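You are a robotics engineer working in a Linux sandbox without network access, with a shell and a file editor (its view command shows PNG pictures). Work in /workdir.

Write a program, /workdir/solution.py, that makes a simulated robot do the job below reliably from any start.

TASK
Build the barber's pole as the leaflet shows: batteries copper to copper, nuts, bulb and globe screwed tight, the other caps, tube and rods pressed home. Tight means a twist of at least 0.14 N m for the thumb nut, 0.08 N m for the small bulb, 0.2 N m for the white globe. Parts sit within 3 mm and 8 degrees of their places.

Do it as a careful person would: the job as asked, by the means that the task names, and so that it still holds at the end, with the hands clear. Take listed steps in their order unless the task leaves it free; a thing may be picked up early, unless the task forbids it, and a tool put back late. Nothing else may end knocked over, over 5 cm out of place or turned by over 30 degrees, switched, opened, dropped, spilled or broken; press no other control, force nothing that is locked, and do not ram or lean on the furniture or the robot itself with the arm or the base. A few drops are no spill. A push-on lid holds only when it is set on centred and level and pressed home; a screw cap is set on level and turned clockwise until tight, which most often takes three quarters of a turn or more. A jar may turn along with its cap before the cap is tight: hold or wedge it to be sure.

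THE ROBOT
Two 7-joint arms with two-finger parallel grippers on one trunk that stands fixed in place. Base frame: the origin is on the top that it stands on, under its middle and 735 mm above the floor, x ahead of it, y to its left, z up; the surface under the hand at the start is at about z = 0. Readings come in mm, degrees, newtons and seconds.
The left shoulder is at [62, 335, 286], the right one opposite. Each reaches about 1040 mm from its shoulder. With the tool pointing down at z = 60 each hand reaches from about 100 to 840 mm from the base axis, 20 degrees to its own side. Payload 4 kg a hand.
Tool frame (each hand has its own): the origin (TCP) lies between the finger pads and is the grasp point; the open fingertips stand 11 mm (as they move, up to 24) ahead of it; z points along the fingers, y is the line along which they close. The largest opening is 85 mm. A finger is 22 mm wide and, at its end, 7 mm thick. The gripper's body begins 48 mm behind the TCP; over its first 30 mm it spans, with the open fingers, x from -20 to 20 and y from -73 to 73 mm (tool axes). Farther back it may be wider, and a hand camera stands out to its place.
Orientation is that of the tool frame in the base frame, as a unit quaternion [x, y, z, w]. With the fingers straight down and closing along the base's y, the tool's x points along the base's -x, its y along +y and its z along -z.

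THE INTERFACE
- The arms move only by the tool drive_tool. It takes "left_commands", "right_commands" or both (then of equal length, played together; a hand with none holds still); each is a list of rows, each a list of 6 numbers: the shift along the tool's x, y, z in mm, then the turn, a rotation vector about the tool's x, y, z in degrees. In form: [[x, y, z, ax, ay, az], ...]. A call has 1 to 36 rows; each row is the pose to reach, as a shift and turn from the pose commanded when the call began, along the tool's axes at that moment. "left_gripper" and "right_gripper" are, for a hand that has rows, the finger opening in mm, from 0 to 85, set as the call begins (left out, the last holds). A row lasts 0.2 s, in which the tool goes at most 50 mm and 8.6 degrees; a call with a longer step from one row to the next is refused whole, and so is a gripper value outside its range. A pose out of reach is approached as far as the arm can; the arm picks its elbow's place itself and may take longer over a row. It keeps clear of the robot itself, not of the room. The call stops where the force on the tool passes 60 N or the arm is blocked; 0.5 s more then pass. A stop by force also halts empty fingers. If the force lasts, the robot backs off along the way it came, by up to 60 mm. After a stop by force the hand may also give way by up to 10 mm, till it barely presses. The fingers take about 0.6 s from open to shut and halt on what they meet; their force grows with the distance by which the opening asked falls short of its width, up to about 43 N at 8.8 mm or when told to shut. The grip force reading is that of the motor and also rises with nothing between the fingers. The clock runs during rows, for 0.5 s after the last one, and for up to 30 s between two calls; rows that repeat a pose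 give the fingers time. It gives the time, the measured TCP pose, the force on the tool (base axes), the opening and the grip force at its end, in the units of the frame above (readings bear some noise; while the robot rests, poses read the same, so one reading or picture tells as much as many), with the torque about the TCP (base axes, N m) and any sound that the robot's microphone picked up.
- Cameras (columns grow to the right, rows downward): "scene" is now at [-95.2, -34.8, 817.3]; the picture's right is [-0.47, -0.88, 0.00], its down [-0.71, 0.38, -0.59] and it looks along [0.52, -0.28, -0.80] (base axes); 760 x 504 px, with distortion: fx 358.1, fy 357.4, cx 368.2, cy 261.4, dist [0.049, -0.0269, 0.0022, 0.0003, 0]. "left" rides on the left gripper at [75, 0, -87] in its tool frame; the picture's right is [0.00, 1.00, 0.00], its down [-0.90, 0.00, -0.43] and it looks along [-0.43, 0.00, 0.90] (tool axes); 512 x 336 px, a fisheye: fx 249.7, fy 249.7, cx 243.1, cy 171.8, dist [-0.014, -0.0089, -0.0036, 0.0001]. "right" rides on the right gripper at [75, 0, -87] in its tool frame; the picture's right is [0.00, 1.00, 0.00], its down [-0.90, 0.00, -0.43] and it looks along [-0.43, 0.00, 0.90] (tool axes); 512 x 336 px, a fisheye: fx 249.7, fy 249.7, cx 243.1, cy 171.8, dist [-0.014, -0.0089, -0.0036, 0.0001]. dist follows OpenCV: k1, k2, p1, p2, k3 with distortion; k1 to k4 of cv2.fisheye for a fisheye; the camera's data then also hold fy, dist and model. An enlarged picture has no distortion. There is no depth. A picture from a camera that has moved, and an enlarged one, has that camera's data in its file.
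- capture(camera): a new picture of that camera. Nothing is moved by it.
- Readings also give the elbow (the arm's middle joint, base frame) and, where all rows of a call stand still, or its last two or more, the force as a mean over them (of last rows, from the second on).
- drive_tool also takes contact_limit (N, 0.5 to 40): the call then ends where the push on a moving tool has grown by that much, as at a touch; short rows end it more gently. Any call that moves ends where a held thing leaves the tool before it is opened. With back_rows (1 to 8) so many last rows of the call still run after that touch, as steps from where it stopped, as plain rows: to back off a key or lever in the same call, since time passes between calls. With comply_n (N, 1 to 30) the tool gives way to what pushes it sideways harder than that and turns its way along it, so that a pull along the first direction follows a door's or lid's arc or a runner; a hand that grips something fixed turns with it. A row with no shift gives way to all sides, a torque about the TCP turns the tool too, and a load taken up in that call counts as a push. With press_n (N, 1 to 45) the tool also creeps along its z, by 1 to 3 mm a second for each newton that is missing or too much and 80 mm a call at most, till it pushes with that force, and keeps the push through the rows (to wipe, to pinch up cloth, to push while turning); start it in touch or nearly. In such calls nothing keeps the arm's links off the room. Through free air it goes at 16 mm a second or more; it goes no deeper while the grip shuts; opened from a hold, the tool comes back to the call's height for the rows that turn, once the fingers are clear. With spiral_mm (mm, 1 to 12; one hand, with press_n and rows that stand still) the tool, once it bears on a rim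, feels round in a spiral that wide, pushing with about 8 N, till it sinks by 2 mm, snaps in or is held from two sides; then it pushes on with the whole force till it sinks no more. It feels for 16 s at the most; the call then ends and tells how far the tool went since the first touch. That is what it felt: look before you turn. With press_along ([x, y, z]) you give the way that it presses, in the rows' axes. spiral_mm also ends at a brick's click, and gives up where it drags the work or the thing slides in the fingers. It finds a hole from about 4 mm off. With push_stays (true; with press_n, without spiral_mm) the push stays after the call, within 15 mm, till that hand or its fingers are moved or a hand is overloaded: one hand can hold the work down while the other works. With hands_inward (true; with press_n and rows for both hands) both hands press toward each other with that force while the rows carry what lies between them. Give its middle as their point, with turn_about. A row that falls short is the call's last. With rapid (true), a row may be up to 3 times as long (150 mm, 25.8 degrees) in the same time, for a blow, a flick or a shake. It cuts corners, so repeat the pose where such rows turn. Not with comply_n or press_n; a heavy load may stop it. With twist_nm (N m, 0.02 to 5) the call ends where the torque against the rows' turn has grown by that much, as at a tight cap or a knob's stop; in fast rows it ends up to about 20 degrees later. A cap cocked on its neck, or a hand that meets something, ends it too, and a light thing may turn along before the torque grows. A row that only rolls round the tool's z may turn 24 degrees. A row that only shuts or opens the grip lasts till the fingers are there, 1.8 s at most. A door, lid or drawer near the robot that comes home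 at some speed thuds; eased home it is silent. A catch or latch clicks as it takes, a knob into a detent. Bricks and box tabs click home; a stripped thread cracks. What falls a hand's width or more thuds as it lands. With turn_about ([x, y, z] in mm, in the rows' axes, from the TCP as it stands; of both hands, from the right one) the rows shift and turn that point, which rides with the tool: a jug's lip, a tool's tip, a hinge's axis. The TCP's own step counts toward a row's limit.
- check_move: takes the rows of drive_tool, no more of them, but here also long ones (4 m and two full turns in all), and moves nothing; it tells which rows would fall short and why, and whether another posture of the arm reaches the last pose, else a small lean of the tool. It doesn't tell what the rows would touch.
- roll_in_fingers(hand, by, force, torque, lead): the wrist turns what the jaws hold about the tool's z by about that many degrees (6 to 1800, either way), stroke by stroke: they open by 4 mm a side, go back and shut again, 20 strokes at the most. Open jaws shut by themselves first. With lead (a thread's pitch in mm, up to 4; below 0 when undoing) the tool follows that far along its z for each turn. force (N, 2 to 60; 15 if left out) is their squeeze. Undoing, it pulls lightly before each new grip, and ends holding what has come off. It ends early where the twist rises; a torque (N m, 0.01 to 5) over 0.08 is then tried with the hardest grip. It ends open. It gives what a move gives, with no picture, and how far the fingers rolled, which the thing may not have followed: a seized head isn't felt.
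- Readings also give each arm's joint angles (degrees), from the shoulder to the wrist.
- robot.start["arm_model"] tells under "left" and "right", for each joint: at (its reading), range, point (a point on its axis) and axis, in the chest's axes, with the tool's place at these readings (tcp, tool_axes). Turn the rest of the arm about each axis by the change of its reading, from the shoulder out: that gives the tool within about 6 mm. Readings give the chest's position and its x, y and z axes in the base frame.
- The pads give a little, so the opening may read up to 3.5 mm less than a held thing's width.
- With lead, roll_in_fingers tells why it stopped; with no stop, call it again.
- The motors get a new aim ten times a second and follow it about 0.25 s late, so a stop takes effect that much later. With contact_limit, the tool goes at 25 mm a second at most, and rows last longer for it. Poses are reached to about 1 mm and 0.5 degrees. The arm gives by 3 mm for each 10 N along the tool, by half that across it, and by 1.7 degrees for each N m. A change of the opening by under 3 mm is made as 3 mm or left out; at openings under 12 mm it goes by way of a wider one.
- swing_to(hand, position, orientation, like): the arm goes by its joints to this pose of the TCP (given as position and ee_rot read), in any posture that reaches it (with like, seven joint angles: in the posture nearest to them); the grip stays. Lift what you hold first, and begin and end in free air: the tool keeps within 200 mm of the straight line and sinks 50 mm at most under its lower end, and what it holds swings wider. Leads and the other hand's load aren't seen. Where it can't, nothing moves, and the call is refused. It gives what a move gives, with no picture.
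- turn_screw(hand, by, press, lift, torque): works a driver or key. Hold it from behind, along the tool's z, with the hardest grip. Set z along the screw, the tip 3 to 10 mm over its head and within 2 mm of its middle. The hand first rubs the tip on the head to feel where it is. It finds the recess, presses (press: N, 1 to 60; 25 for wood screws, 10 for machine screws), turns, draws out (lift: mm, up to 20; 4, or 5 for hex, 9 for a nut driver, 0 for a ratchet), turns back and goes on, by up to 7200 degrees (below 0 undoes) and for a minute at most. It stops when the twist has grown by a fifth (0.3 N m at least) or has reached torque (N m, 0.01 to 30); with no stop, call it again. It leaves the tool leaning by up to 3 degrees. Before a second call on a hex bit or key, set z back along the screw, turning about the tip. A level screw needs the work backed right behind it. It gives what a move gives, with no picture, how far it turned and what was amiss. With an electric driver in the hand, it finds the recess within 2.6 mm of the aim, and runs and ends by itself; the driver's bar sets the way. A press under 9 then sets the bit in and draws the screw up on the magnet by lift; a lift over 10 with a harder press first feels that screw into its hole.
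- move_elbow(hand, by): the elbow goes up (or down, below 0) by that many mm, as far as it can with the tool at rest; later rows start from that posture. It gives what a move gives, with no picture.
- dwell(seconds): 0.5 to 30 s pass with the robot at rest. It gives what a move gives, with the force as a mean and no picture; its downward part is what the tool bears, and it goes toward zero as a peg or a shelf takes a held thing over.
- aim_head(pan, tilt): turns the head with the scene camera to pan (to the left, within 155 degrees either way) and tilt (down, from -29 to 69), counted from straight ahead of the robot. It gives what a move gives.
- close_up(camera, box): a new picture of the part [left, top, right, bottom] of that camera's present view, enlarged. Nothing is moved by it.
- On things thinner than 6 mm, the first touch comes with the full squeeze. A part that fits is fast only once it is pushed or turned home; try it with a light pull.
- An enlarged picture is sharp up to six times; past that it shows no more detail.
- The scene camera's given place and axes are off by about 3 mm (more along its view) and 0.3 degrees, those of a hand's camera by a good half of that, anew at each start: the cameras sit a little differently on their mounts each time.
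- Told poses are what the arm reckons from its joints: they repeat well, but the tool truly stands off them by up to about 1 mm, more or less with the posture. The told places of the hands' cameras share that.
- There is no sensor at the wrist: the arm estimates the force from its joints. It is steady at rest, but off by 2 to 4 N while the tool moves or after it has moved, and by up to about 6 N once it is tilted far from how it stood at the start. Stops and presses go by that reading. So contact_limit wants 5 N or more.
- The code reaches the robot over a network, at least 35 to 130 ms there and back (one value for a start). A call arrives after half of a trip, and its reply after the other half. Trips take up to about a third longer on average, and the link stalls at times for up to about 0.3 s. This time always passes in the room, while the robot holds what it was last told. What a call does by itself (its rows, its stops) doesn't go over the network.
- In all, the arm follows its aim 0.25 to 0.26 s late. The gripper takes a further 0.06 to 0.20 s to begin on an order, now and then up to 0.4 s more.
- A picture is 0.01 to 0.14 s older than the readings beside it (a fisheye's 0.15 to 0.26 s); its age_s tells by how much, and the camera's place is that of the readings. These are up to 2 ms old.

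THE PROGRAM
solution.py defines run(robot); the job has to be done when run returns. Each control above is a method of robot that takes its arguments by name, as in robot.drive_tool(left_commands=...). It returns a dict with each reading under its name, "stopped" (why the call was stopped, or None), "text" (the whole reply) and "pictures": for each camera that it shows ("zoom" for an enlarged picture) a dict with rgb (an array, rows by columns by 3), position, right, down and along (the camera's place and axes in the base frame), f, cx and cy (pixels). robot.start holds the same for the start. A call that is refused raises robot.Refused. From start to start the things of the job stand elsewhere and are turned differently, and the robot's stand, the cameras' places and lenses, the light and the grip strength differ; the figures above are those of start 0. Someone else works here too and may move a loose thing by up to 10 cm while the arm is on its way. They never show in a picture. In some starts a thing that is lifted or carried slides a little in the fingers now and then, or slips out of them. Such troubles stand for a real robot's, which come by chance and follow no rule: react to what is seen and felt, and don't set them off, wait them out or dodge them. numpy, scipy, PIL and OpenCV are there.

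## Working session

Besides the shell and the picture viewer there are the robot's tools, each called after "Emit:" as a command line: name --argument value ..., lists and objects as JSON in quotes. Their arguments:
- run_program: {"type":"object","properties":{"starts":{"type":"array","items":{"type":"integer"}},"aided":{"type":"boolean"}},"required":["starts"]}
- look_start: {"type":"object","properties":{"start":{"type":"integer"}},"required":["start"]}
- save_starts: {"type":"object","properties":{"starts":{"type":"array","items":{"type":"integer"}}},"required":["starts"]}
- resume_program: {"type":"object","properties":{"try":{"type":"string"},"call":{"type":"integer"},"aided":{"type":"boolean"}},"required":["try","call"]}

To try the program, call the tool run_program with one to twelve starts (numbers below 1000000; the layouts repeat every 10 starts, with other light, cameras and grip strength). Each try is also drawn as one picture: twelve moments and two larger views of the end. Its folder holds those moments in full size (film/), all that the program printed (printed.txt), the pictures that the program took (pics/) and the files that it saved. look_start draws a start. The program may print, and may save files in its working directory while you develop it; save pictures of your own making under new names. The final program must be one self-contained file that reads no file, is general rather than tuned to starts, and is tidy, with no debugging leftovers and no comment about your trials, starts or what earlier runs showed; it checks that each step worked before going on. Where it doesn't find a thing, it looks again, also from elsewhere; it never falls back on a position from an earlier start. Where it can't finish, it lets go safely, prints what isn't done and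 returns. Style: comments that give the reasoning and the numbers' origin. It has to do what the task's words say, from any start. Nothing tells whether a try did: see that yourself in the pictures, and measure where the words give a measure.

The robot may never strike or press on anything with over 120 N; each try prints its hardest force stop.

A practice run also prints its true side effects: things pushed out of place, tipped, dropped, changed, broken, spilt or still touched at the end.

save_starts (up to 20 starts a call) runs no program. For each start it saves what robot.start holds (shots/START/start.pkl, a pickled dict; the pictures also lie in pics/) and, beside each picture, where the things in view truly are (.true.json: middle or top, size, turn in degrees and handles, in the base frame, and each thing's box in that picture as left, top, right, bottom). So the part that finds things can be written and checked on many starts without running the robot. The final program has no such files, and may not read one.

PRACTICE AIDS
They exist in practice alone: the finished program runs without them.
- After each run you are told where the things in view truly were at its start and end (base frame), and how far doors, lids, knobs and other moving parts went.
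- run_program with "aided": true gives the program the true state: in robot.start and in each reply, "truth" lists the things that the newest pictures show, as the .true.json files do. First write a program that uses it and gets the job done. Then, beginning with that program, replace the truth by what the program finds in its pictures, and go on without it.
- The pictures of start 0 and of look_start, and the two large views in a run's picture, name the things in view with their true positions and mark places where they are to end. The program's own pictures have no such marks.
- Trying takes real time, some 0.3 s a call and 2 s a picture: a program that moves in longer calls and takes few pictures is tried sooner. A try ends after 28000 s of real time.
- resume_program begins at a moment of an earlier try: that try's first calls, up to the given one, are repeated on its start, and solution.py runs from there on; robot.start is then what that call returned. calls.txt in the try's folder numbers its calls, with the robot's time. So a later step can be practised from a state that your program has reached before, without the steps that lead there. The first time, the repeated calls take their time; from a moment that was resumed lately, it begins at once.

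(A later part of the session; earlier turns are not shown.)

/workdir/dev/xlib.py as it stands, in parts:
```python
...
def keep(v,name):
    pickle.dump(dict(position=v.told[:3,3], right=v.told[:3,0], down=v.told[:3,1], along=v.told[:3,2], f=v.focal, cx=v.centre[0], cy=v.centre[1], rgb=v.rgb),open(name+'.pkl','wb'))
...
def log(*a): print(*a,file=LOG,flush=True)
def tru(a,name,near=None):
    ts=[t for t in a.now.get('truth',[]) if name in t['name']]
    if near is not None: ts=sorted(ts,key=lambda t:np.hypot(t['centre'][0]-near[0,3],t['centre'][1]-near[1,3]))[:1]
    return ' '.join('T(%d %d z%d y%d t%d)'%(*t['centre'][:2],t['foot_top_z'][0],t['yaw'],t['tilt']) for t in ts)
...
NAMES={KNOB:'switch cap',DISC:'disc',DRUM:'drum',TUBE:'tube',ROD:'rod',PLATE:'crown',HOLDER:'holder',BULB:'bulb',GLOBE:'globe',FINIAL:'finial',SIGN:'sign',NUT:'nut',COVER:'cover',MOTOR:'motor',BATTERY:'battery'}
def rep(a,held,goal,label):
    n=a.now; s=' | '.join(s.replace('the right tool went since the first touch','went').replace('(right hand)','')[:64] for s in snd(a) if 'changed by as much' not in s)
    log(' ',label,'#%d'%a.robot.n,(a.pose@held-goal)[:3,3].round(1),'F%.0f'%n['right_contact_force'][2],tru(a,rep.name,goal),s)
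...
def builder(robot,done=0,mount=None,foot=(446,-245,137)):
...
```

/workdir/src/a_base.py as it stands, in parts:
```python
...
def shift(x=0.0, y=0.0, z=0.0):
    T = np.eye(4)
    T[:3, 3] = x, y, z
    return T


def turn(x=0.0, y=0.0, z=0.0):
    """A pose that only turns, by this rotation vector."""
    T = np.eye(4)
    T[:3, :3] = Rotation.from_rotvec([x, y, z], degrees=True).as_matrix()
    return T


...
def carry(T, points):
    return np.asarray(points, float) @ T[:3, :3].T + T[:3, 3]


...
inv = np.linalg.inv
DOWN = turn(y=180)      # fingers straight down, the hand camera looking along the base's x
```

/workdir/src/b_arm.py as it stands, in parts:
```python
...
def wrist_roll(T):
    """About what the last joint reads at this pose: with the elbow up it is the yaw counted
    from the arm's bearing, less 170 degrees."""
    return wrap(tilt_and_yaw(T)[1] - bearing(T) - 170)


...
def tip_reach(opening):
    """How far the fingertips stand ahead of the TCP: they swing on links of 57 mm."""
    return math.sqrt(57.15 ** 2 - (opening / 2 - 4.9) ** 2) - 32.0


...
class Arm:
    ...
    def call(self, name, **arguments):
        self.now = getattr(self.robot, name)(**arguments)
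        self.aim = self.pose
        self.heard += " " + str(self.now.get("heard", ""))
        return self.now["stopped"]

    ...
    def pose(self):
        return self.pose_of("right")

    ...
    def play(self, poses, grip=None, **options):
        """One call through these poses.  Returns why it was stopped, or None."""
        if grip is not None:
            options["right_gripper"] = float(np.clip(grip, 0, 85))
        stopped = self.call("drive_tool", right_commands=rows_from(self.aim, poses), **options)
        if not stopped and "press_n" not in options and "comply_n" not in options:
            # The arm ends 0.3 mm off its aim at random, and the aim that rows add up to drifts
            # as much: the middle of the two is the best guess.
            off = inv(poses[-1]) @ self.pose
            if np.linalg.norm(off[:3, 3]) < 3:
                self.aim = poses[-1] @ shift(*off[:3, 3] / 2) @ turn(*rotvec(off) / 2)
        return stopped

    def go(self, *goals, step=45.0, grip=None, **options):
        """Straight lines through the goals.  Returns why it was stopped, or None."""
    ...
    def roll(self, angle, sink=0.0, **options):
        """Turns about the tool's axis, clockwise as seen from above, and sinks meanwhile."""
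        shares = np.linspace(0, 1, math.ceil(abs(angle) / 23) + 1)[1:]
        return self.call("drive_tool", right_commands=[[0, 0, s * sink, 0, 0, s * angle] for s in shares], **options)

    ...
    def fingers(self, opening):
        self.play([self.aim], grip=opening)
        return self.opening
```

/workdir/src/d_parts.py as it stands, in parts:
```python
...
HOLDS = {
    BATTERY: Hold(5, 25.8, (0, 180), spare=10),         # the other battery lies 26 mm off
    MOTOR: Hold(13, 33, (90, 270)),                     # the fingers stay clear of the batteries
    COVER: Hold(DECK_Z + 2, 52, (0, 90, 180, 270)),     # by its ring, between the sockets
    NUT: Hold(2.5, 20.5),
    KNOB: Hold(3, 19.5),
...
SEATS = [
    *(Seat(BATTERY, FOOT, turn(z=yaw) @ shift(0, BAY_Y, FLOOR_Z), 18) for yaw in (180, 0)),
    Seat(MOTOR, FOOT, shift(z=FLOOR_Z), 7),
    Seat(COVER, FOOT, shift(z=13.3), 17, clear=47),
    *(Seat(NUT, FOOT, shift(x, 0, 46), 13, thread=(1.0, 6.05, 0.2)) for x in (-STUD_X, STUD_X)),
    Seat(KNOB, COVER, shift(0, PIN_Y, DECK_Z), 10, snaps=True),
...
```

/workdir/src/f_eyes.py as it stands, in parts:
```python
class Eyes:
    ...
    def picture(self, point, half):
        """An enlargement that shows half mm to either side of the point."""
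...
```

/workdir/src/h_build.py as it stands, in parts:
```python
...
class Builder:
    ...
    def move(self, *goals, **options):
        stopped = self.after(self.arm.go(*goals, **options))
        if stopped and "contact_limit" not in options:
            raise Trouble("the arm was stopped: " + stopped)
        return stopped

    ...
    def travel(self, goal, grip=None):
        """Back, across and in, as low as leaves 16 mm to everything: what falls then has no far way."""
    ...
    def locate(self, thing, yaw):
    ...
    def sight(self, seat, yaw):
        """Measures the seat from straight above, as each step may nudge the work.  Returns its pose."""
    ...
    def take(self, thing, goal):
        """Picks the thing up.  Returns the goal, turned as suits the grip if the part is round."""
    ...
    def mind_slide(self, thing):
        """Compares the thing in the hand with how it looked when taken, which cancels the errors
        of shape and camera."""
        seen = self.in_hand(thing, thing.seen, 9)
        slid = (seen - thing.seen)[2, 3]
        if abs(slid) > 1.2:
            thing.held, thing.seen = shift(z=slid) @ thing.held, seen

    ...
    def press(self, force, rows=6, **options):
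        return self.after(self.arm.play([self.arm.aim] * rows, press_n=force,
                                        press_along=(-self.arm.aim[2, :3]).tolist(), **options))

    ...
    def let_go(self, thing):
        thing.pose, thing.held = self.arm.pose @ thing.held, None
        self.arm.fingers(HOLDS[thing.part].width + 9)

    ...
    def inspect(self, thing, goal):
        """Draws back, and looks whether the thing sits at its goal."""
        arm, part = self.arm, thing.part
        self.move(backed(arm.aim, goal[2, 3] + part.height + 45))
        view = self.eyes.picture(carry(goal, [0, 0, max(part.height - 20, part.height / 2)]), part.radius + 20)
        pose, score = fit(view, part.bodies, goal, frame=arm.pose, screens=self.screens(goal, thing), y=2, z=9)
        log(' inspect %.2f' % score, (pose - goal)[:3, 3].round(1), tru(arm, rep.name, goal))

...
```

```bash
cd /workdir; cat src/h_build.py; cat dev/xlib.py x/e12.py dev/mk.sh dev/S.py
```

```text
# ----------------------------------------------------------------------------- building

class Lost(Trouble):
    """The part has left the fingers."""


def backed(pose, z):
    """The tool drawn back along its own axis till it is at least this high."""
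    return pose @ shift(z=max(z - pose[2, 3], 0) / pose[2, 2])


def nearest(pose, part, yaw):
    """Of the poses in which the part looks as it does in this one, that nearest to the yaw."""
    return pose @ turn(z=yaw - yaw_of(pose) - wrap(yaw - yaw_of(pose), part.period)) if part.period else pose


class Builder:
    def __init__(self, robot):
        self.arm = Arm(robot)
        self.eyes = Eyes(self.arm)
        self.things = []

    def built(self, part=None):
        return [thing for thing in self.things if thing.built and part in (None, thing.part)]

    @property
    def carried(self):
        return next((thing for thing in self.things if thing.held is not None), None)

    # ---- moving about

    def obstacles(self, *but):
        return np.vstack([carry(thing.pose, thing.part.cloud) for thing in self.things
                          if thing.held is None and thing not in but])

    def after(self, stopped):
        """Keeps track of what is carried."""
        thing = self.carried
        if thing:
            thing.pose = self.arm.pose @ thing.held
            if self.arm.opening < HOLDS[thing.part].width - 5 or "left the tool" in (stopped or ""):
                thing.held = None
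                raise Lost(f"{thing} slipped out of the fingers")
        return stopped

    def move(self, *goals, **options):
        stopped = self.after(self.arm.go(*goals, **options))
        if stopped and "contact_limit" not in options:
            raise Trouble("the arm was stopped: " + stopped)
        return stopped

    def boxes(self, opening):
        """The hand and what it carries."""
        boxes = hand_boxes(opening)
        if self.carried:
            cloud = carry(self.carried.held, self.carried.part.cloud)
            boxes.append((cloud.min(axis=0), cloud.max(axis=0)))
        return boxes

    def travel(self, goal, grip=None):
        """Back, across and in, as low as leaves 16 mm to everything: what falls then has no far way."""
        start, points = self.arm.aim, self.obstacles()
        boxes = self.boxes(self.arm.opening) + (hand_boxes(grip) if grip else [])
        enough = min(16, clearance([goal], boxes, points) - 0.5)
        for z in min(start[2, 3], goal[2, 3]) + np.arange(0, 450, 12):
            way = backed(start, z), backed(goal, z)
            if clearance(line(*way, 12), boxes, points) >= enough:
                break
        if way[0][2, 3] > start[2, 3] and grip:
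            self.move(way[0])
        self.move(*way, goal, grip=grip)

    # ---- looking

    def hover(self, point, distance, yaw):
        """Takes the camera straight over the point, at about this distance and yaw."""
        grip = 50 if self.arm.opening < 30 and not self.carried else None       # shut fingers block the view
        points, boxes = self.obstacles(), self.boxes(grip or self.arm.opening)
        options = sorted(itertools.product(range(0, 240, 30), (0, 12, -12, 25), range(-180, 180, 15)),
                         key=lambda option: option[0] + 2 * abs(option[1]) + abs(option[2]) / 2)
        for higher, lean, turned in options:
            pose = camera_at(point + [0, 0, distance + higher], yaw + turned, lean)
            if reachable(pose) and clearance([pose], boxes, points) > 20:
                return self.travel(pose, grip=grip)
        raise Trouble("the camera cannot get over a place")

    def look_down(self, point, distance, half, yaw):
        self.hover(point, distance, yaw)
        return self.eyes.picture(point, half)

    def screens(self, frame, *but):
        """The bodies of what is built, in the given frame.  The tube hides nothing."""
        return [body.moved(inv(frame) @ thing.pose) for thing in self.things
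                if (thing.built or thing.held is not None) and thing.part is not TUBE and thing not in but
                for body in thing.part.bodies]

    def calibrate(self, foot):
        """The camera sits up to 2 mm and 0.2 degrees off its told place, and the fits are tighter
        than that.  Opposite yaws show the error, two heights tell a shift from a tilt, and looks
        from beside the foot show a turn."""
        middle = carry(foot.pose, [0, 0, FLOOR_Z])
        ahead = bearing(shift(*middle) @ DOWN) + 170
        views = []
        for yaw, distance, aside in ((-90, 320, 60), (-90, 200, 0), (90, 200, 0), (90, 320, -60)):
            self.hover(middle + carry(turn(z=ahead), [aside, 0, 0]), distance, ahead + yaw)
            views.append(self.eyes.picture(middle, 110))
        self.eyes.mount, foot.pose = fit_mount(views, FOOT.bodies, foot.pose)
        log('mount', self.eyes.mount[:3, 3].round(2), rotvec(self.eyes.mount).round(2), foot.pose[:2, 3].round(2), round(yaw_of(foot.pose), 2))

    def locate(self, thing, yaw):
        part = thing.part
        view = self.look_down(thing.pose[:3, 3] * [1, 1, 0] + [0, 0, part.level], 175 + part.radius, part.radius + 22, yaw)
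        found = search(view, part, thing.pose[:2, 3], 18)
        log(' locate', [(round(s, 2), T[:2, 3].round(1).tolist(), round(yaw_of(T), 1)) for s, T in found[:2]])
        if not found or found[0][0] < 0.25:
            raise Trouble(f"{thing} is not where it was")
        thing.pose = found[0][1]

    def sight(self, seat, yaw):
        """Measures the seat from straight above, as each step may nudge the work.  Returns its pose."""
        support = self.built(seat.support)[0]
        point = carry(support.pose @ seat.place, [0, 0, seat.rim])
        self.hover(point, 190, yaw)
        radius = {FOOT: 88, COVER: 85, MOTOR: 10}.get(seat.support, seat.support.radius) if seat.marks is not CAGE else 52
        view = self.eyes.picture(np.r_[support.pose[:2, 3], point[2]], radius + 12)
        free = dict(x=4, y=4, az=3) if seat.support.period and seat.support is not MOTOR else dict(x=4, y=4)
        screens = [] if seat.marks is CAGE else self.screens(support.pose, support)
        pose, score = fit(view, seat.marks, support.pose, screens=screens, **free)
        log(' sight %.2f' % score, (pose - support.pose)[:2, 3].round(1), '%.1f' % wrap(yaw_of(pose) - yaw_of(support.pose)))
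        if score < 0.2:
            raise Trouble(f"{support} is not where it was")
        change = pose @ inv(support.pose)
        for thing in self.built():
            thing.pose = change @ thing.pose
        return pose @ seat.place

    # ---- taking

    def plan(self, thing, goal):
        """The best pair of tool poses: one that takes the thing, and one that has it at the goal."""
        part, hold = thing.part, HOLDS[thing.part]
        points, boxes = self.obstacles(thing), hand_boxes(hold.open, hold.width) + hand_boxes(hold.width, hold.width)
        anyway = range(0, 360, 10)
        goals = [goal @ turn(z=yaw) for yaw in anyway] if part.period == 0 else [goal]
        roll, best = wrist_roll(self.arm.aim), (math.inf, None, None)

        def cost(pose, rise):
            if not (reachable(pose) and reachable(shift(z=rise) @ pose)):
                return math.inf
            lowest = min(carry(pose, [[x, 0, tip_reach(hold.width)] for x in (-11, 11)])[:, 2])
            gap = clearance([pose], boxes, points[points[:, 2] > lowest - 1])
            return 100 / (gap + 0.1) ** 2 + 150 / (gap + 5) + (wrist_roll(pose) / 90) ** 2

        def blind(pose):        # the camera has to see a rod's lower end, so it stays outside the tube
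            return part is ROD and pose[:2, 0] @ (goal - self.built(COVER)[0].pose)[:2, 3] < 0

        for lean in (0, 8, -8, 16, -16, 24, -24):
            if best[0] < 3 * abs(lean):
                break
            # Leaning lowers one corner of the fingertips, which are 22 mm wide.
            tips = shift(z=hold.tips + 11 * abs(math.sin(math.radians(lean))))
            tool = DOWN @ turn(y=lean) @ shift(x=-hold.aside, z=-tip_reach(hold.width))
            puts = None
            for grip in (tips @ turn(z=yaw) @ tool for yaw in hold.yaws or anyway):
                if puts is None or part.period:
                    puts = [(cost(at @ grip, 40), at @ grip) for at in goals if not blind(at @ grip)]
                taking, first = cost(thing.pose @ grip, 100), wrist_roll(thing.pose @ grip)
                for putting, put in puts:
                    total = taking + putting + 3 * abs(lean) + (abs(first - roll) + abs(wrist_roll(put) - first)) / 30
                    if total < best[0]:
                        best = total, thing.pose @ grip, put
        if best[0] > 400:
            raise Trouble(f"the hand cannot get at {thing}")
        return best[1:]

    def take(self, thing, goal):
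        """Picks the thing up.  Returns the goal, turned as suits the grip if the part is round."""
        arm, part, hold = self.arm, thing.part, HOLDS[thing.part]
        yaw = yaw_of(thing.pose)
        self.locate(thing, tilt_and_yaw(self.plan(thing, goal)[0])[1])
        thing.pose = nearest(thing.pose, part, yaw)
        grasp, put = self.plan(thing, goal)
        self.travel(backed(grasp, grasp[2, 3] + part.height - hold.tips + 18), grip=hold.open)
        if self.move(grasp, step=8, contact_limit=8) and arm.pose[2, 3] > grasp[2, 3] + 2.5:
            raise Trouble(f"the fingers met something on their way down to {thing}")
        if abs(arm.fingers(hold.shut) - hold.width) > 3.5:
            raise Trouble(f"the fingers did not get hold of {thing}")
        held = inv(arm.pose) @ thing.pose
        # The fingers bring the part's axis into the plane midway between them.
        x, y, z = carry(held, [0, 0, hold.tips + 8])
        thing.held = shift(x, 0, z) @ turn(x=math.degrees(math.atan(held[1, 2] / held[2, 2]))) @ shift(-x, -y, -z) @ held
        goal = put @ inv(grasp) @ thing.pose
        thing.seen = self.in_hand(thing, thing.held, 2.5)
        self.move(shift(z=hold.draw + 15) @ arm.aim, step=20)
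        return goal

    def in_hand(self, thing, guess, reach):
        """The thing's pose in the tool's frame, as the camera has it."""
        tool, part = self.arm.pose, thing.part
        view = self.eyes.picture(carry(tool @ guess, [0, 0, HOLDS[part].tips + 8]), min(part.radius + 16, 70))
        pose, score = fit(view, part.bodies, tool @ guess, frame=tool, y=1, z=reach)
        V, t = fit(view, part.bodies, pose, frame=tool @ shift(z=15), x=3, y=0.5, z=4, ay=5)
        D = inv(tool) @ V @ inv(thing.held)
        log(' in hand %.2f' % score, (inv(tool) @ pose - thing.held)[1:3, 3].round(1), '%.2f' % t, (carry(D, [0, 0, 15]) - [0, 0, 15]).round(1), rotvec(D)[1].round(1), 'w', self.arm.opening, 'lean %.0f roll %.0f' % (np.linalg.norm(tilt_and_yaw(tool)[0]), wrist_roll(tool)))
        return inv(tool) @ pose

    def mind_slide(self, thing):
        """Compares the thing in the hand with how it looked when taken, which cancels the errors
        of shape and camera."""
        seen = self.in_hand(thing, thing.seen, 9)
        slid = (seen - thing.seen)[2, 3]
        if abs(slid) > 1.2:
            thing.held, thing.seen = shift(z=slid) @ thing.held, seen

    # ---- putting

    def over(self, thing, goal):
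        """How high the thing in the hand still stands over its goal."""
        return (self.arm.pose @ thing.held)[2, 3] - goal[2, 3]

    def steer(self, rod, seat, goal):
        """A rod pivots in the fingers, and half a degree puts its end beside the socket.  From
        14 mm up, its end shows well against the socket's dark bore.  Returns the socket's pose."""
        arm, grip = self.arm, HOLDS[ROD].tips + 12
        for _ in range(4):
            tool = arm.pose
            view = self.eyes.picture(carry(goal, [0, 0, seat.rim]), 25)
            pose = tool @ rod.held
            goal, clear = fit(view, [post(8.3, 0, 9.5, bore=5.2)], goal, x=4, y=4,
                              screens=[post(5.8, 0, 160).moved(inv(goal) @ pose)])
            # The near edge of the bore looks like the rod's end: search short of it first.
            tries = [fit(view, [post(5, 0, 6)], tool @ shift(x=x) @ rod.held, frame=tool, screens=[post(5.8, 5, 160)], x=reach, y=3)
                     for x, reach in ((-2.5, 5.5), (6, 3))]
            end, score = tries[0] if tries[0][1] > 0.4 else max(tries, key=lambda entry: entry[1])
            x, y, _ = (inv(pose) @ end)[:3, 3]
            log(' steer %.2f %.2f' % (clear, score), (inv(tool) @ end - rod.held)[:2, 3].round(1), (end - goal)[:2, 3].round(1))
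            if min(clear, score) < 0.25:
                raise Trouble("the rod's end or its socket does not show")
            rod.held = rod.held @ shift(z=grip) @ turn(math.degrees(y / grip), math.degrees(-x / grip)) @ shift(z=-grip)
            arm.aim = tool
            if apart(end, goal) < 2 and math.hypot(x, y) < 1.5:
                break
            self.move(shift(z=seat.rim + 14) @ goal @ inv(rod.held))
        return goal

    def press(self, force, rows=6, **options):
        return self.after(self.arm.play([self.arm.aim] * rows, press_n=force,
                                        press_along=(-self.arm.aim[2, :3]).tolist(), **options))

    def set_on(self, thing, seat, goal):
        """Brings the thing over its goal and lowers it till it bears there.  Returns the goal."""
        arm = self.arm
        self.travel(shift(z=seat.clear + 14) @ goal @ inv(thing.held))
        for _ in range(6 if thing.part is ROD else 3):
            self.mind_slide(thing)
            if thing.part is ROD:
                goal = self.steer(thing, seat, goal)
            tool = goal @ inv(thing.held)
            if seat.clear > seat.rim:
                self.move(shift(z=seat.clear + 5) @ tool, shift(z=seat.rim + 5) @ tool, step=5, contact_limit=8)
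            else:
                self.move(shift(z=seat.rim + 5) @ tool)
            self.move(shift(z=seat.rests - 2.5) @ tool, step=2, contact_limit=6)
            rep(arm, thing.held, goal, 'touch')
            if self.over(thing, goal) > seat.rests + 2.5 and thing.part is not ROD:
                self.press(12, rows=3, spiral_mm=4)
                rep(arm, thing.held, goal, 'spiral')
            if self.over(thing, goal) < seat.rests + 2.5:
                return goal
            self.move(shift(z=seat.clear + 14) @ tool, step=15)
        raise Trouble(f"{thing} does not go into its place")

    def push_home(self, thing, goal):
        """Push fits take up to 24 N, and the force reads up to 6 N off."""
        for force in (16, 24, 32):
            if "snap" not in self.arm.heard:
                self.press(force)
                rep(self.arm, thing.held, goal, 'press%d' % force)

    def let_go(self, thing):
        thing.pose, thing.held = self.arm.pose @ thing.held, None
        self.arm.fingers(HOLDS[thing.part].width + 9)

    def screw(self, thing, seat):
        """Turns the thing down stroke by stroke, from where it rests on its thread."""
        arm, hold = self.arm, HOLDS[thing.part]
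        pitch, turns, twist = seat.thread
        x, y, z = thing.pose[:3, 3]
        tool = shift(x, y, z + hold.tips) @ DOWN @ shift(z=-tip_reach(hold.width))
        start = tool @ turn(z=wrist_roll(tool) - 120)
        for stroke in range(math.ceil(turns * 1.5 + 0.6)):
            arm.roll(wrist_roll(arm.pose) - 120)
            self.move(shift(z=-pitch * min(stroke / 1.5, turns)) @ start)
            arm.fingers(hold.shut)
            stopped = arm.roll(240, pitch / 1.5, twist_nm=0.3)
            rep(arm, inv(tool) @ thing.pose, thing.pose, 'turn Mz %.2f' % arm.now['right_ft_torque'][2])
            arm.fingers(hold.width + 9)
            if stopped:
                break
        arm.roll(wrist_roll(arm.pose) - 60)
        for _ in range(2):
            stopped = arm.call("roll_in_fingers", hand="right", by=150, force=15, torque=twist, lead=pitch)
            rep(arm, inv(tool) @ thing.pose, thing.pose, 'roll')
            if stopped:
                break

    def inspect(self, thing, goal):
        """Draws back, and looks whether the thing sits at its goal."""
        arm, part = self.arm, thing.part
        self.move(backed(arm.aim, goal[2, 3] + part.height + 45))
        view = self.eyes.picture(carry(goal, [0, 0, max(part.height - 20, part.height / 2)]), part.radius + 20)
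        pose, score = fit(view, part.bodies, goal, frame=arm.pose, screens=self.screens(goal, thing), y=2, z=9)
        log(' inspect %.2f' % score, (pose - goal)[:3, 3].round(1), tru(arm, rep.name, goal))

    def mount(self, thing, seat):
        support = self.built(seat.support)[0]
        rough = nearest(support.pose @ seat.place, thing.part, thing.laid)
        goal = nearest(self.sight(seat, tilt_and_yaw(self.plan(thing, rough)[1])[1]), thing.part, thing.laid)
        goal = self.take(thing, goal)
        self.arm.heard = ""
        goal = self.set_on(thing, seat, goal)
        if seat.snaps:
            self.push_home(thing, goal)
        self.let_go(thing)
        if seat.thread:
            self.screw(thing, seat)
        thing.pose = goal
        self.inspect(thing, goal)
        thing.built = True


import pickle, json, time
class Counted:
    def __init__(s, robot): s._r=robot; s.n=0; s.start=robot.start; s.Refused=robot.Refused
    def __getattr__(s, k):
        f=getattr(s._r,k)
        def g(**kw):
            r=f(**kw); s.n+=1; return r
        return g
def keep(v,name):
    pickle.dump(dict(position=v.told[:3,3], right=v.told[:3,0], down=v.told[:3,1], along=v.told[:3,2], f=v.focal, cx=v.centre[0], cy=v.centre[1], rgb=v.rgb),open(name+'.pkl','wb'))
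LOG=open('log.txt','w')
def log(*a): print(*a,file=LOG,flush=True)
def tru(a,name,near=None):
    ts=[t for t in a.now.get('truth',[]) if name in t['name']]
    if near is not None: ts=sorted(ts,key=lambda t:np.hypot(t['centre'][0]-near[0,3],t['centre'][1]-near[1,3]))[:1]
    return ' '.join('T(%d %d z%d y%d t%d)'%(*t['centre'][:2],t['foot_top_z'][0],t['yaw'],t['tilt']) for t in ts)
def snd(a): return [l for l in a.now['text'].split('\n') if not l.startswith(('left_','right_','chest','head','clock','right joints','left joints'))]
NAMES={KNOB:'switch cap',DISC:'disc',DRUM:'drum',TUBE:'tube',ROD:'rod',PLATE:'crown',HOLDER:'holder',BULB:'bulb',GLOBE:'globe',FINIAL:'finial',SIGN:'sign',NUT:'nut',COVER:'cover',MOTOR:'motor',BATTERY:'battery'}
def rep(a,held,goal,label):
    n=a.now; s=' | '.join(s.replace('the right tool went since the first touch','went').replace('(right hand)','')[:64] for s in snd(a) if 'changed by as much' not in s)
    log(' ',label,'#%d'%a.robot.n,(a.pose@held-goal)[:3,3].round(1),'F%.0f'%n['right_contact_force'][2],tru(a,rep.name,goal),s)
rep.name='zz'
START0=[(BATTERY,655,-575,149),(BATTERY,681,-532,149),(MOTOR,655,-218,118),(COVER,574,-419,144),(NUT,643,-295,0),(NUT,695,-330,0),(KNOB,290,153,0),(DISC,753,-406,0),(DRUM,286,-301,0),(TUBE,218,-218,0),
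 (ROD,197,-62,0),(ROD,179,-26,0),(ROD,162,10,0),(ROD,145,46,0),(PLATE,389,-68,138),(HOLDER,539,-96,0),(BULB,443,42,0),(GLOBE,305,45,0),(FINIAL,347,97,0),(SIGN,225,88,123)]
def builder(robot,done=0,mount=None,foot=(446,-245,137)):
    robot=Counted(robot)
    if 'right' not in robot.start.get('pictures',{}):
        robot.start['pictures']={'right':dict(cx=243.1,cy=171.8,f=249.7,rgb=np.zeros((336,512,3)))}
    b=Builder(robot); a=b.arm; F=upright(foot[0],foot[1],0,foot[2])
    b.things=[Thing(p,upright(x,y,p.rest,w)) for p,x,y,w in START0]+[Thing(FOOT,F)]; b.things[-1].built=True
    for k in range(done): b.things[k].pose=b.built(SEATS[k].support)[0].pose@SEATS[k].place; b.things[k].built=True
    if mount is None:
        a.park_left(); a.go(backed(a.aim,400)); a.swing(camera_at(np.array([446,-245,500.]),120)); b.calibrate(b.things[-1])
    else: b.eyes.mount=moving(*mount)
    return b
def steps(b,ks):
    a=b.arm
    for k in ks:
        t=b.things[k]; rep.name=NAMES[t.part]
        for n in range(3):
            log('==',k,t,'#%d t%.0f'%(a.robot.n,a.now['clock']))
            try: b.mount(t,SEATS[k]); break
            except Lost as x:
                a.now=a.robot.capture(camera='right')|{k:v for k,v in a.now.items() if k not in('truth','pictures')}
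                log('LOST',x,t.pose[:3,3].round(),tru(a,rep.name,t.pose)); print('lost',t); t.pose=upright(*t.pose[:2,3],t.part.rest,yaw_of(t.pose)); a.fingers(HOLDS[t.part].open+10)
def run(robot):
    b=builder(robot)
    try: steps(b,range(20))
    except Trouble as x: print('trouble',x); log('TROUBLE',x)
#!/bin/bash
# mk.sh experiment.py  -> solution.py
cd /workdir; cat src/[a-y]_*.py dev/xlib.py $1 > solution.py; python -m py_compile solution.py && wc -l solution.py
import glob,sys,pickle,json,time,os
sys.path.insert(0,'/workdir/dev')
for _f in sorted(glob.glob('/workdir/src/[a-y]_*.py')): exec(compile(open(_f).read(),_f,'exec'))
from PIL import Image
from meas import tile
TN={'iron pole foot':FOOT,'gear motor':MOTOR,'round battery':BATTERY,'red pole cover':COVER,'striped drum':DRUM,'open sign':SIGN,'thumb nut':NUT,'ribbed switch cap':KNOB,'drive disc':DISC,'clear tube':TUBE,'guard rod':ROD}
def truth(s):
    return [(TN[t['name']],np.array(t['centre']),t['yaw']) for t in json.load(open(f'/workdir/shots/{s%10}/pics/000_scene.true.json'))['things']]
def zl(f,mount=np.eye(4)):
    return View(pickle.load(open(f,'rb'))['pictures']['zoom'],mount)
def draw(view,bodies,pose,im=None,S=1,screens=()):
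    if im is None: im=cv2.resize(view.rgb,None,fx=S,fy=S,interpolation=cv2.INTER_CUBIC)
    P,D=seen_edges(bodies,carry(inv(pose),view.eye),max(3*view.pixel(pose[:3,3]),.8),list(screens)+view.fingers(pose))
    for u in view.project(carry(pose,P)): cv2.circle(im,(int(((u[0]+.5)*S-.5)*16),int(((u[1]+.5)*S-.5)*16)),10,(0,255,0),-1,cv2.LINE_AA,4)
    return im
```

View /workdir/pics/leaf.png

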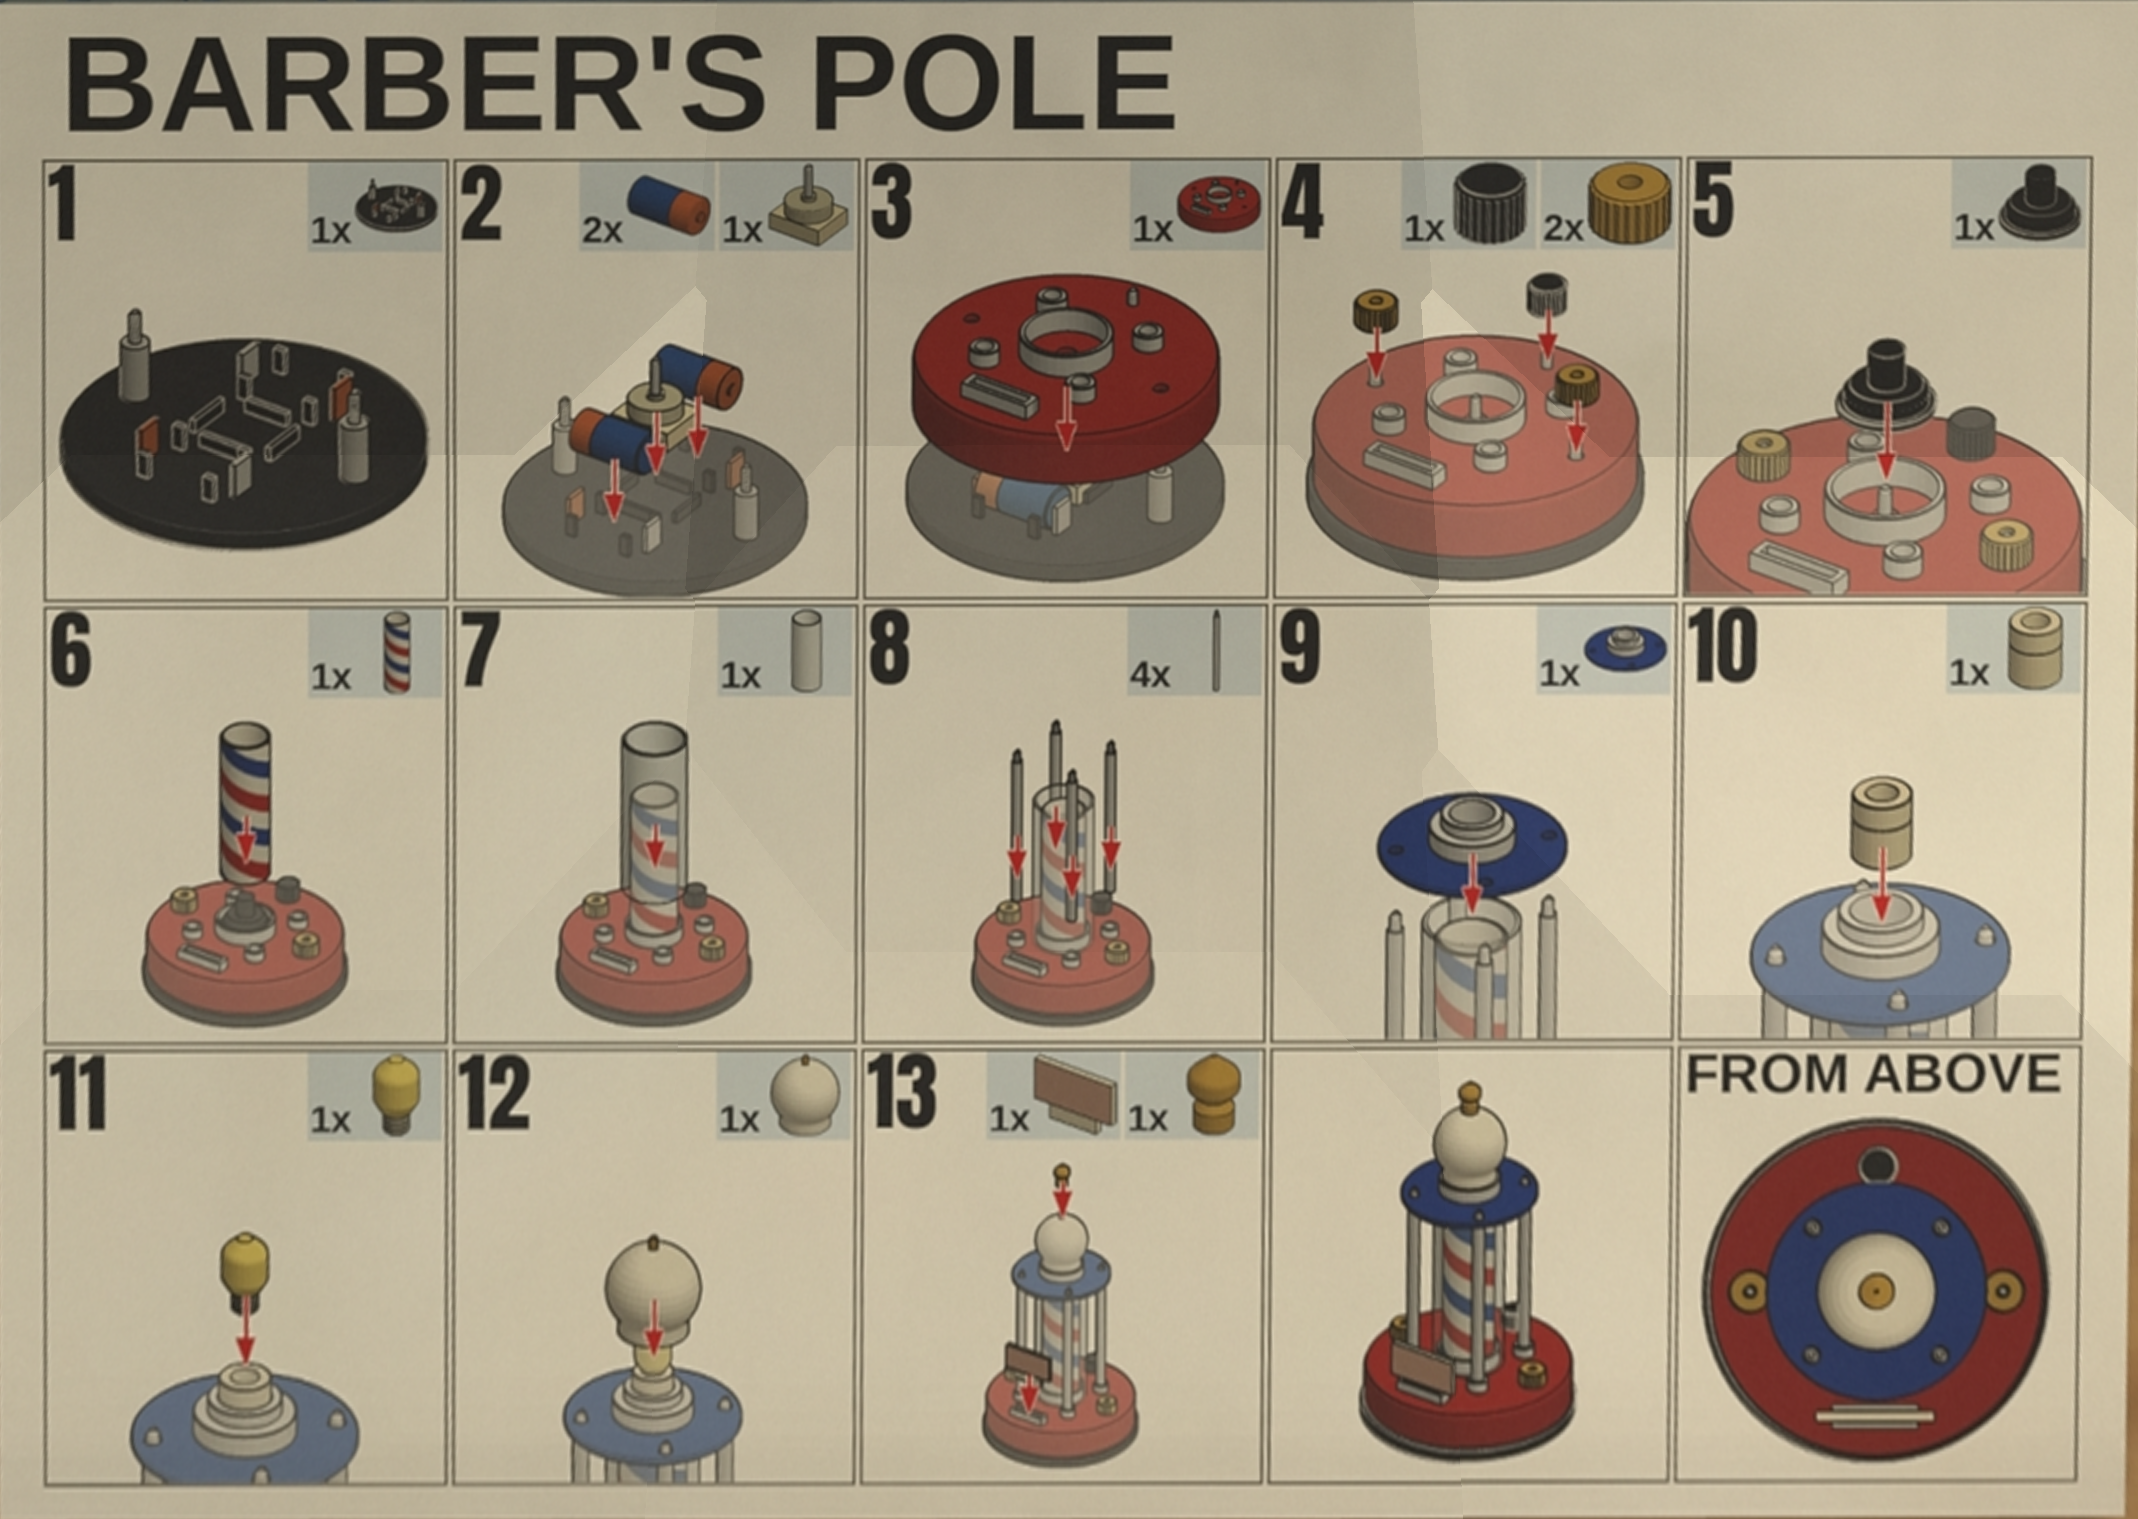

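View /workdir/start0/pics/000_scene.png

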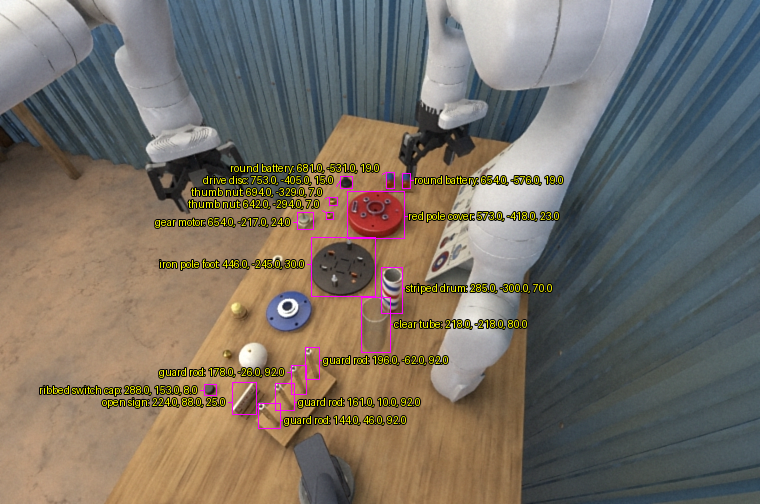

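```bash
cd /workdir; cat dev/t2.py dev/mont.py; ls runs | head -80 | tr '\n' ' '; ls runs/007_start11 runs/007_start11/pics | head -40; python dev/mont.py /tmp/lay.png 4 500 shots/[0-9]/pics/000_scene.png
```

```text
from S import *
ds=sys.argv[1:] or [f'007_start{s}' for s in (10,11,12,14,15,16,19)]
for d in ds:
    s=int(d.split('start')[1]); t=time.time()
    vs=[View(o['pictures']['zoom'],np.eye(4)) for o in pickle.load(open(f'/workdir/runs/{d}/survey.pkl','rb'))]
    tr=truth(s); line=[]
    for p,n in KIT.items():
        c=[]
        for v in vs: c+=search(v,p,v.eye[:2],0.6*(v.eye[2]-p.level)+10,n+2)
        c.sort(key=lambda e:-e[0]); keep=[]
        for sc,T in c:
            if all(apart(T,K)>max(p.radius,12) for _,K in keep): keep.append((sc,T))
        tt=[x for x in tr if x[0] is p]
        def tag(T):
            if not tt: return '(%d,%d)'%tuple(T[:2,3])
            e=min(np.linalg.norm(T[:2,3]-x[1][:2]) for x in tt)
            return '' if e<7 else 'X'
        line.append(p.name.split()[-1]+':'+','.join('%.2f%s'%(sc,tag(T) if tt or i==0 else '') for i,(sc,T) in enumerate(keep[:n+1])))
    print(d,'%.0fs'%(time.time()-t),' '.join(line),flush=True)
import sys
from PIL import Image, ImageDraw
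out=sys.argv[1]; cols=int(sys.argv[2]); fs=sys.argv[3:]
S=512
if fs[0].isdigit(): S=int(fs[0]); fs=fs[1:]
ims=[Image.open(f).convert('RGB') for f in fs]
ims=[im.resize((int(im.width*S/max(im.size)),int(im.height*S/max(im.size))),Image.LANCZOS) if max(im.size)!=S else im for im in ims]
w=max(i.width for i in ims); h=max(i.height for i in ims)
W=Image.new('RGB',(cols*w,((len(fs)+cols-1)//cols)*h))
for i,(f,im) in enumerate(zip(fs,ims)):
    ImageDraw.Draw(im).text((3,3),f.split('/')[-1],fill=(255,255,0)); W.paste(im,((i%cols)*w,(i//cols)*h))
W.save(out)
002_start0 003_start0 004_start0 005_start0 006_start7 007_start10 007_start11 007_start12 007_start13 007_start14 007_start15 007_start16 007_start17 007_start18 007_start19 008_start0 009_start0 010_start0 011_start0 012_start0 013_start0 014_start0 015_start0 016_start0 017_start0 018_start0 019_start0 020_start0 021_start0 022_start0 023_start10 023_start20 024_start10 024_start20 024_start30 runs/007_start11:
calls.txt
film
film.png
pics
printed.txt
solution.py
survey.pkl

runs/007_start11/pics:
000_left.json
000_left.png
000_right.json
000_right.png
000_scene.json
000_scene.png
006_zoom.json
006_zoom.png
008_zoom.json
008_zoom.png
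010_zoom.json
010_zoom.png
013_zoom.json
013_zoom.png
015_zoom.json
015_zoom.png
017_zoom.json
017_zoom.png
020_zoom.json
020_zoom.png
022_zoom.json
022_zoom.png
```

View /tmp/lay.png

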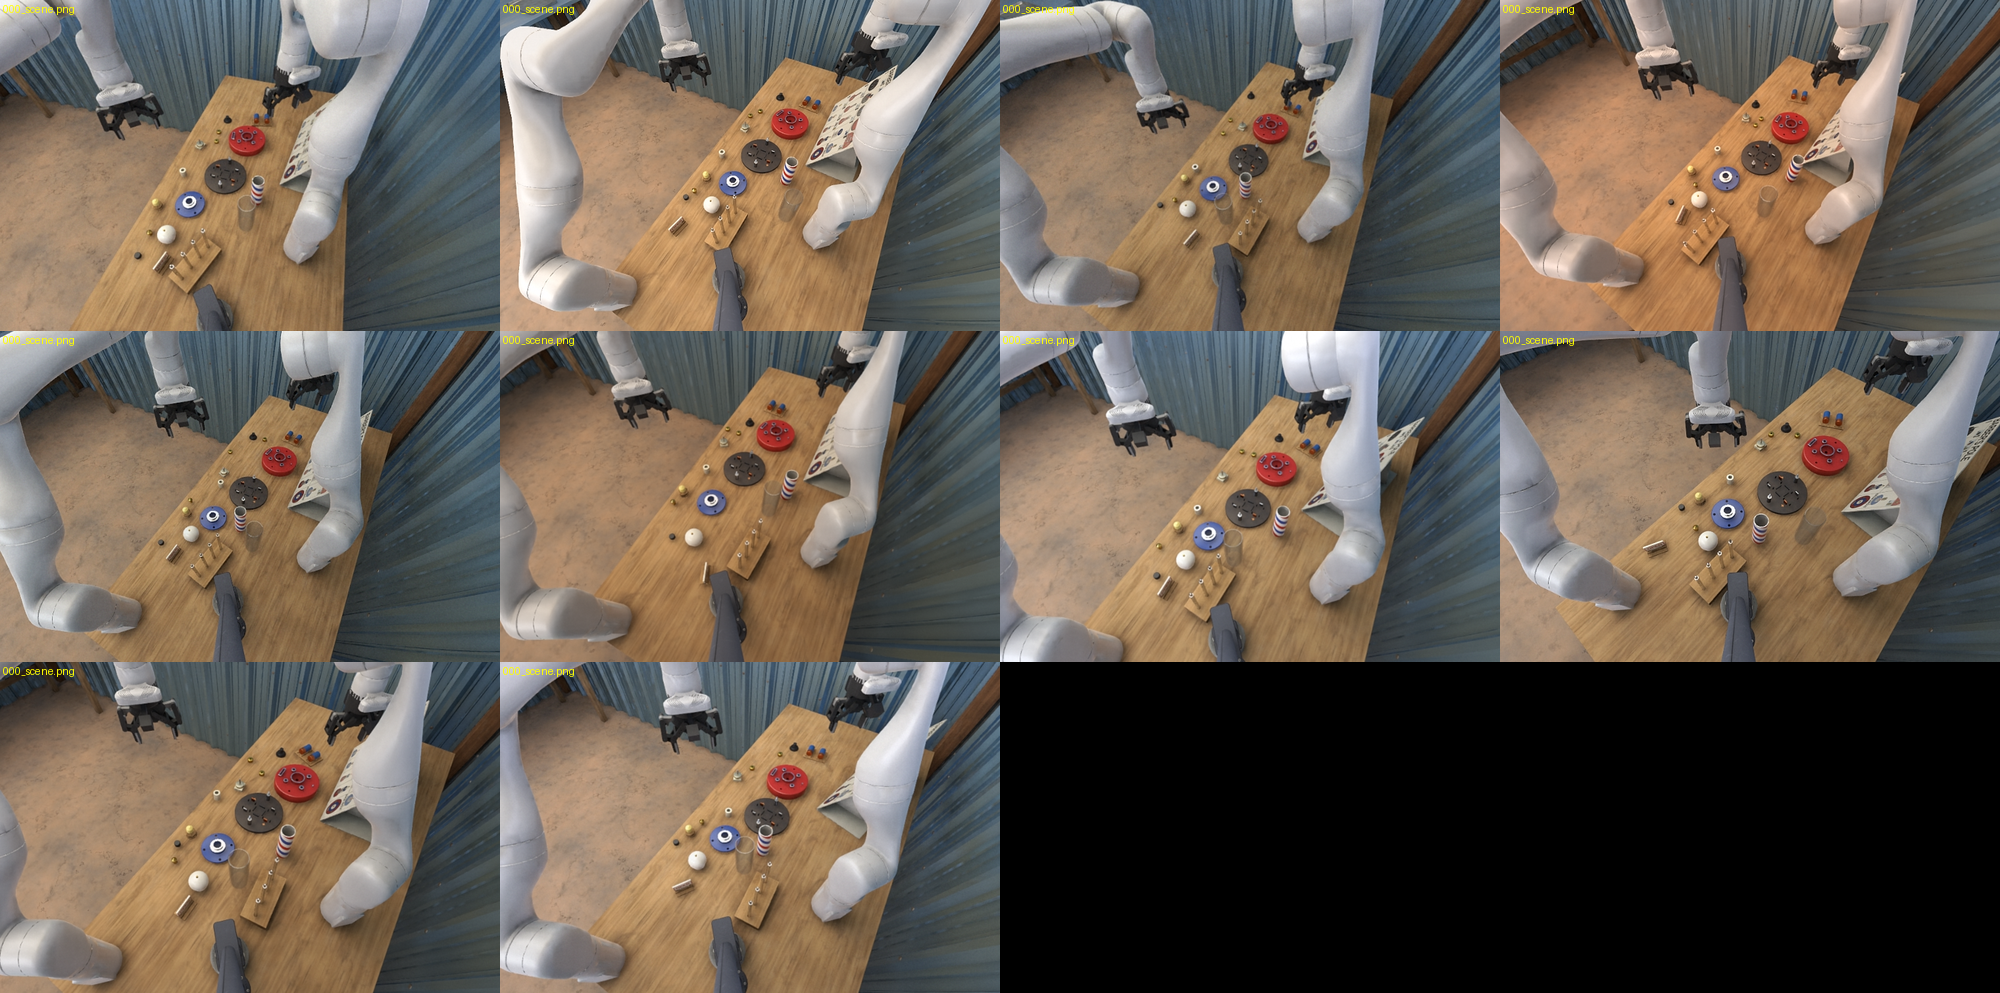

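```bash
cd /workdir; cat > x/e13.py <<'EOF'
def thread(b,k,n):
    a=b.arm; t=b.things[k]; seat=SEATS[k]; rep.name=NAMES[t.part]; hold=HOLDS[t.part]
    log('==',t)
    goal=b.sight(seat,170); goal=b.take(t,goal); a.heard=''
    seat.rests=seat.rim-4
    b.travel(shift(z=seat.clear+14)@goal@inv(t.held)); b.mind_slide(t); tool=goal@inv(t.held)
    b.move(shift(z=seat.rim+5)@tool,step=5,contact_limit=8); rep(a,t.held,goal,'above')
    keep(b.eyes.picture(carry(goal,[0,0,seat.rim]),45),'above%d'%k)
    b.move(shift(z=-6)@tool,step=2,contact_limit=6); rep(a,t.held,goal,'touch')
    b.press(6); rep(a,t.held,goal,'press6')
    keep(b.eyes.picture(carry(goal,[0,0,seat.rim]),45),'on%d'%k)
    b.let_go(t); rep(a,inv(a.pose)@t.pose,goal,'free')
    x,y,z=t.pose[:3,3]; tool=shift(x,y,z+hold.tips)@DOWN@shift(z=-tip_reach(hold.width)); held=inv(tool)@t.pose
    a.go(tool@turn(z=wrist_roll(tool)-wrist_roll(a.pose)))
    for s in range(n):
        a.roll(wrist_roll(a.pose)-120); a.fingers(hold.shut); rep(a,held,goal,'shut w%.1f'%a.opening)
        for h in range(2):
            a.call('drive_tool',right_commands=[[0,0,0,0,0,20*(i+1)] for i in range(6)],press_n=5)
            rep(a,held,goal,'turn Mz %.2f'%a.now['right_ft_torque'][2]); log('     plate',tru(a,'crown'),'holder',tru(a,'holder'))
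        a.fingers(hold.width+9)
    t.pose=goal; b.inspect(t,goal); t.built=True
    keep(b.eyes.picture(carry(goal,[0,0,seat.rim]),60),'done%d'%k)
def run(robot):
    b=builder(robot); T=b.things; T[-1].built=False
    def guard(f,*a):
        try: f(*a)
        except Trouble as x:
            print('trouble',x); log('TROUBLE',x); 
            if b.carried: b.let_go(b.carried)
            b.arm.go(shift(z=120)@b.arm.aim)
    b.locate(T[14],200); T[14].built=True
    guard(steps,b,[15]); T[15].built=True
    guard(thread,b,16,5)
    guard(thread,b,17,5); T[17].built=True
    guard(steps,b,[18])
    for t in T: t.built=False
    b.locate(T[3],160); T[3].built=True
    guard(steps,b,[19])
EOF
dev/mk.sh x/e13.py; cd dev; (nohup python t2.py > /tmp/t2.out 2>&1 &)
```

```text
1225 solution.py
```

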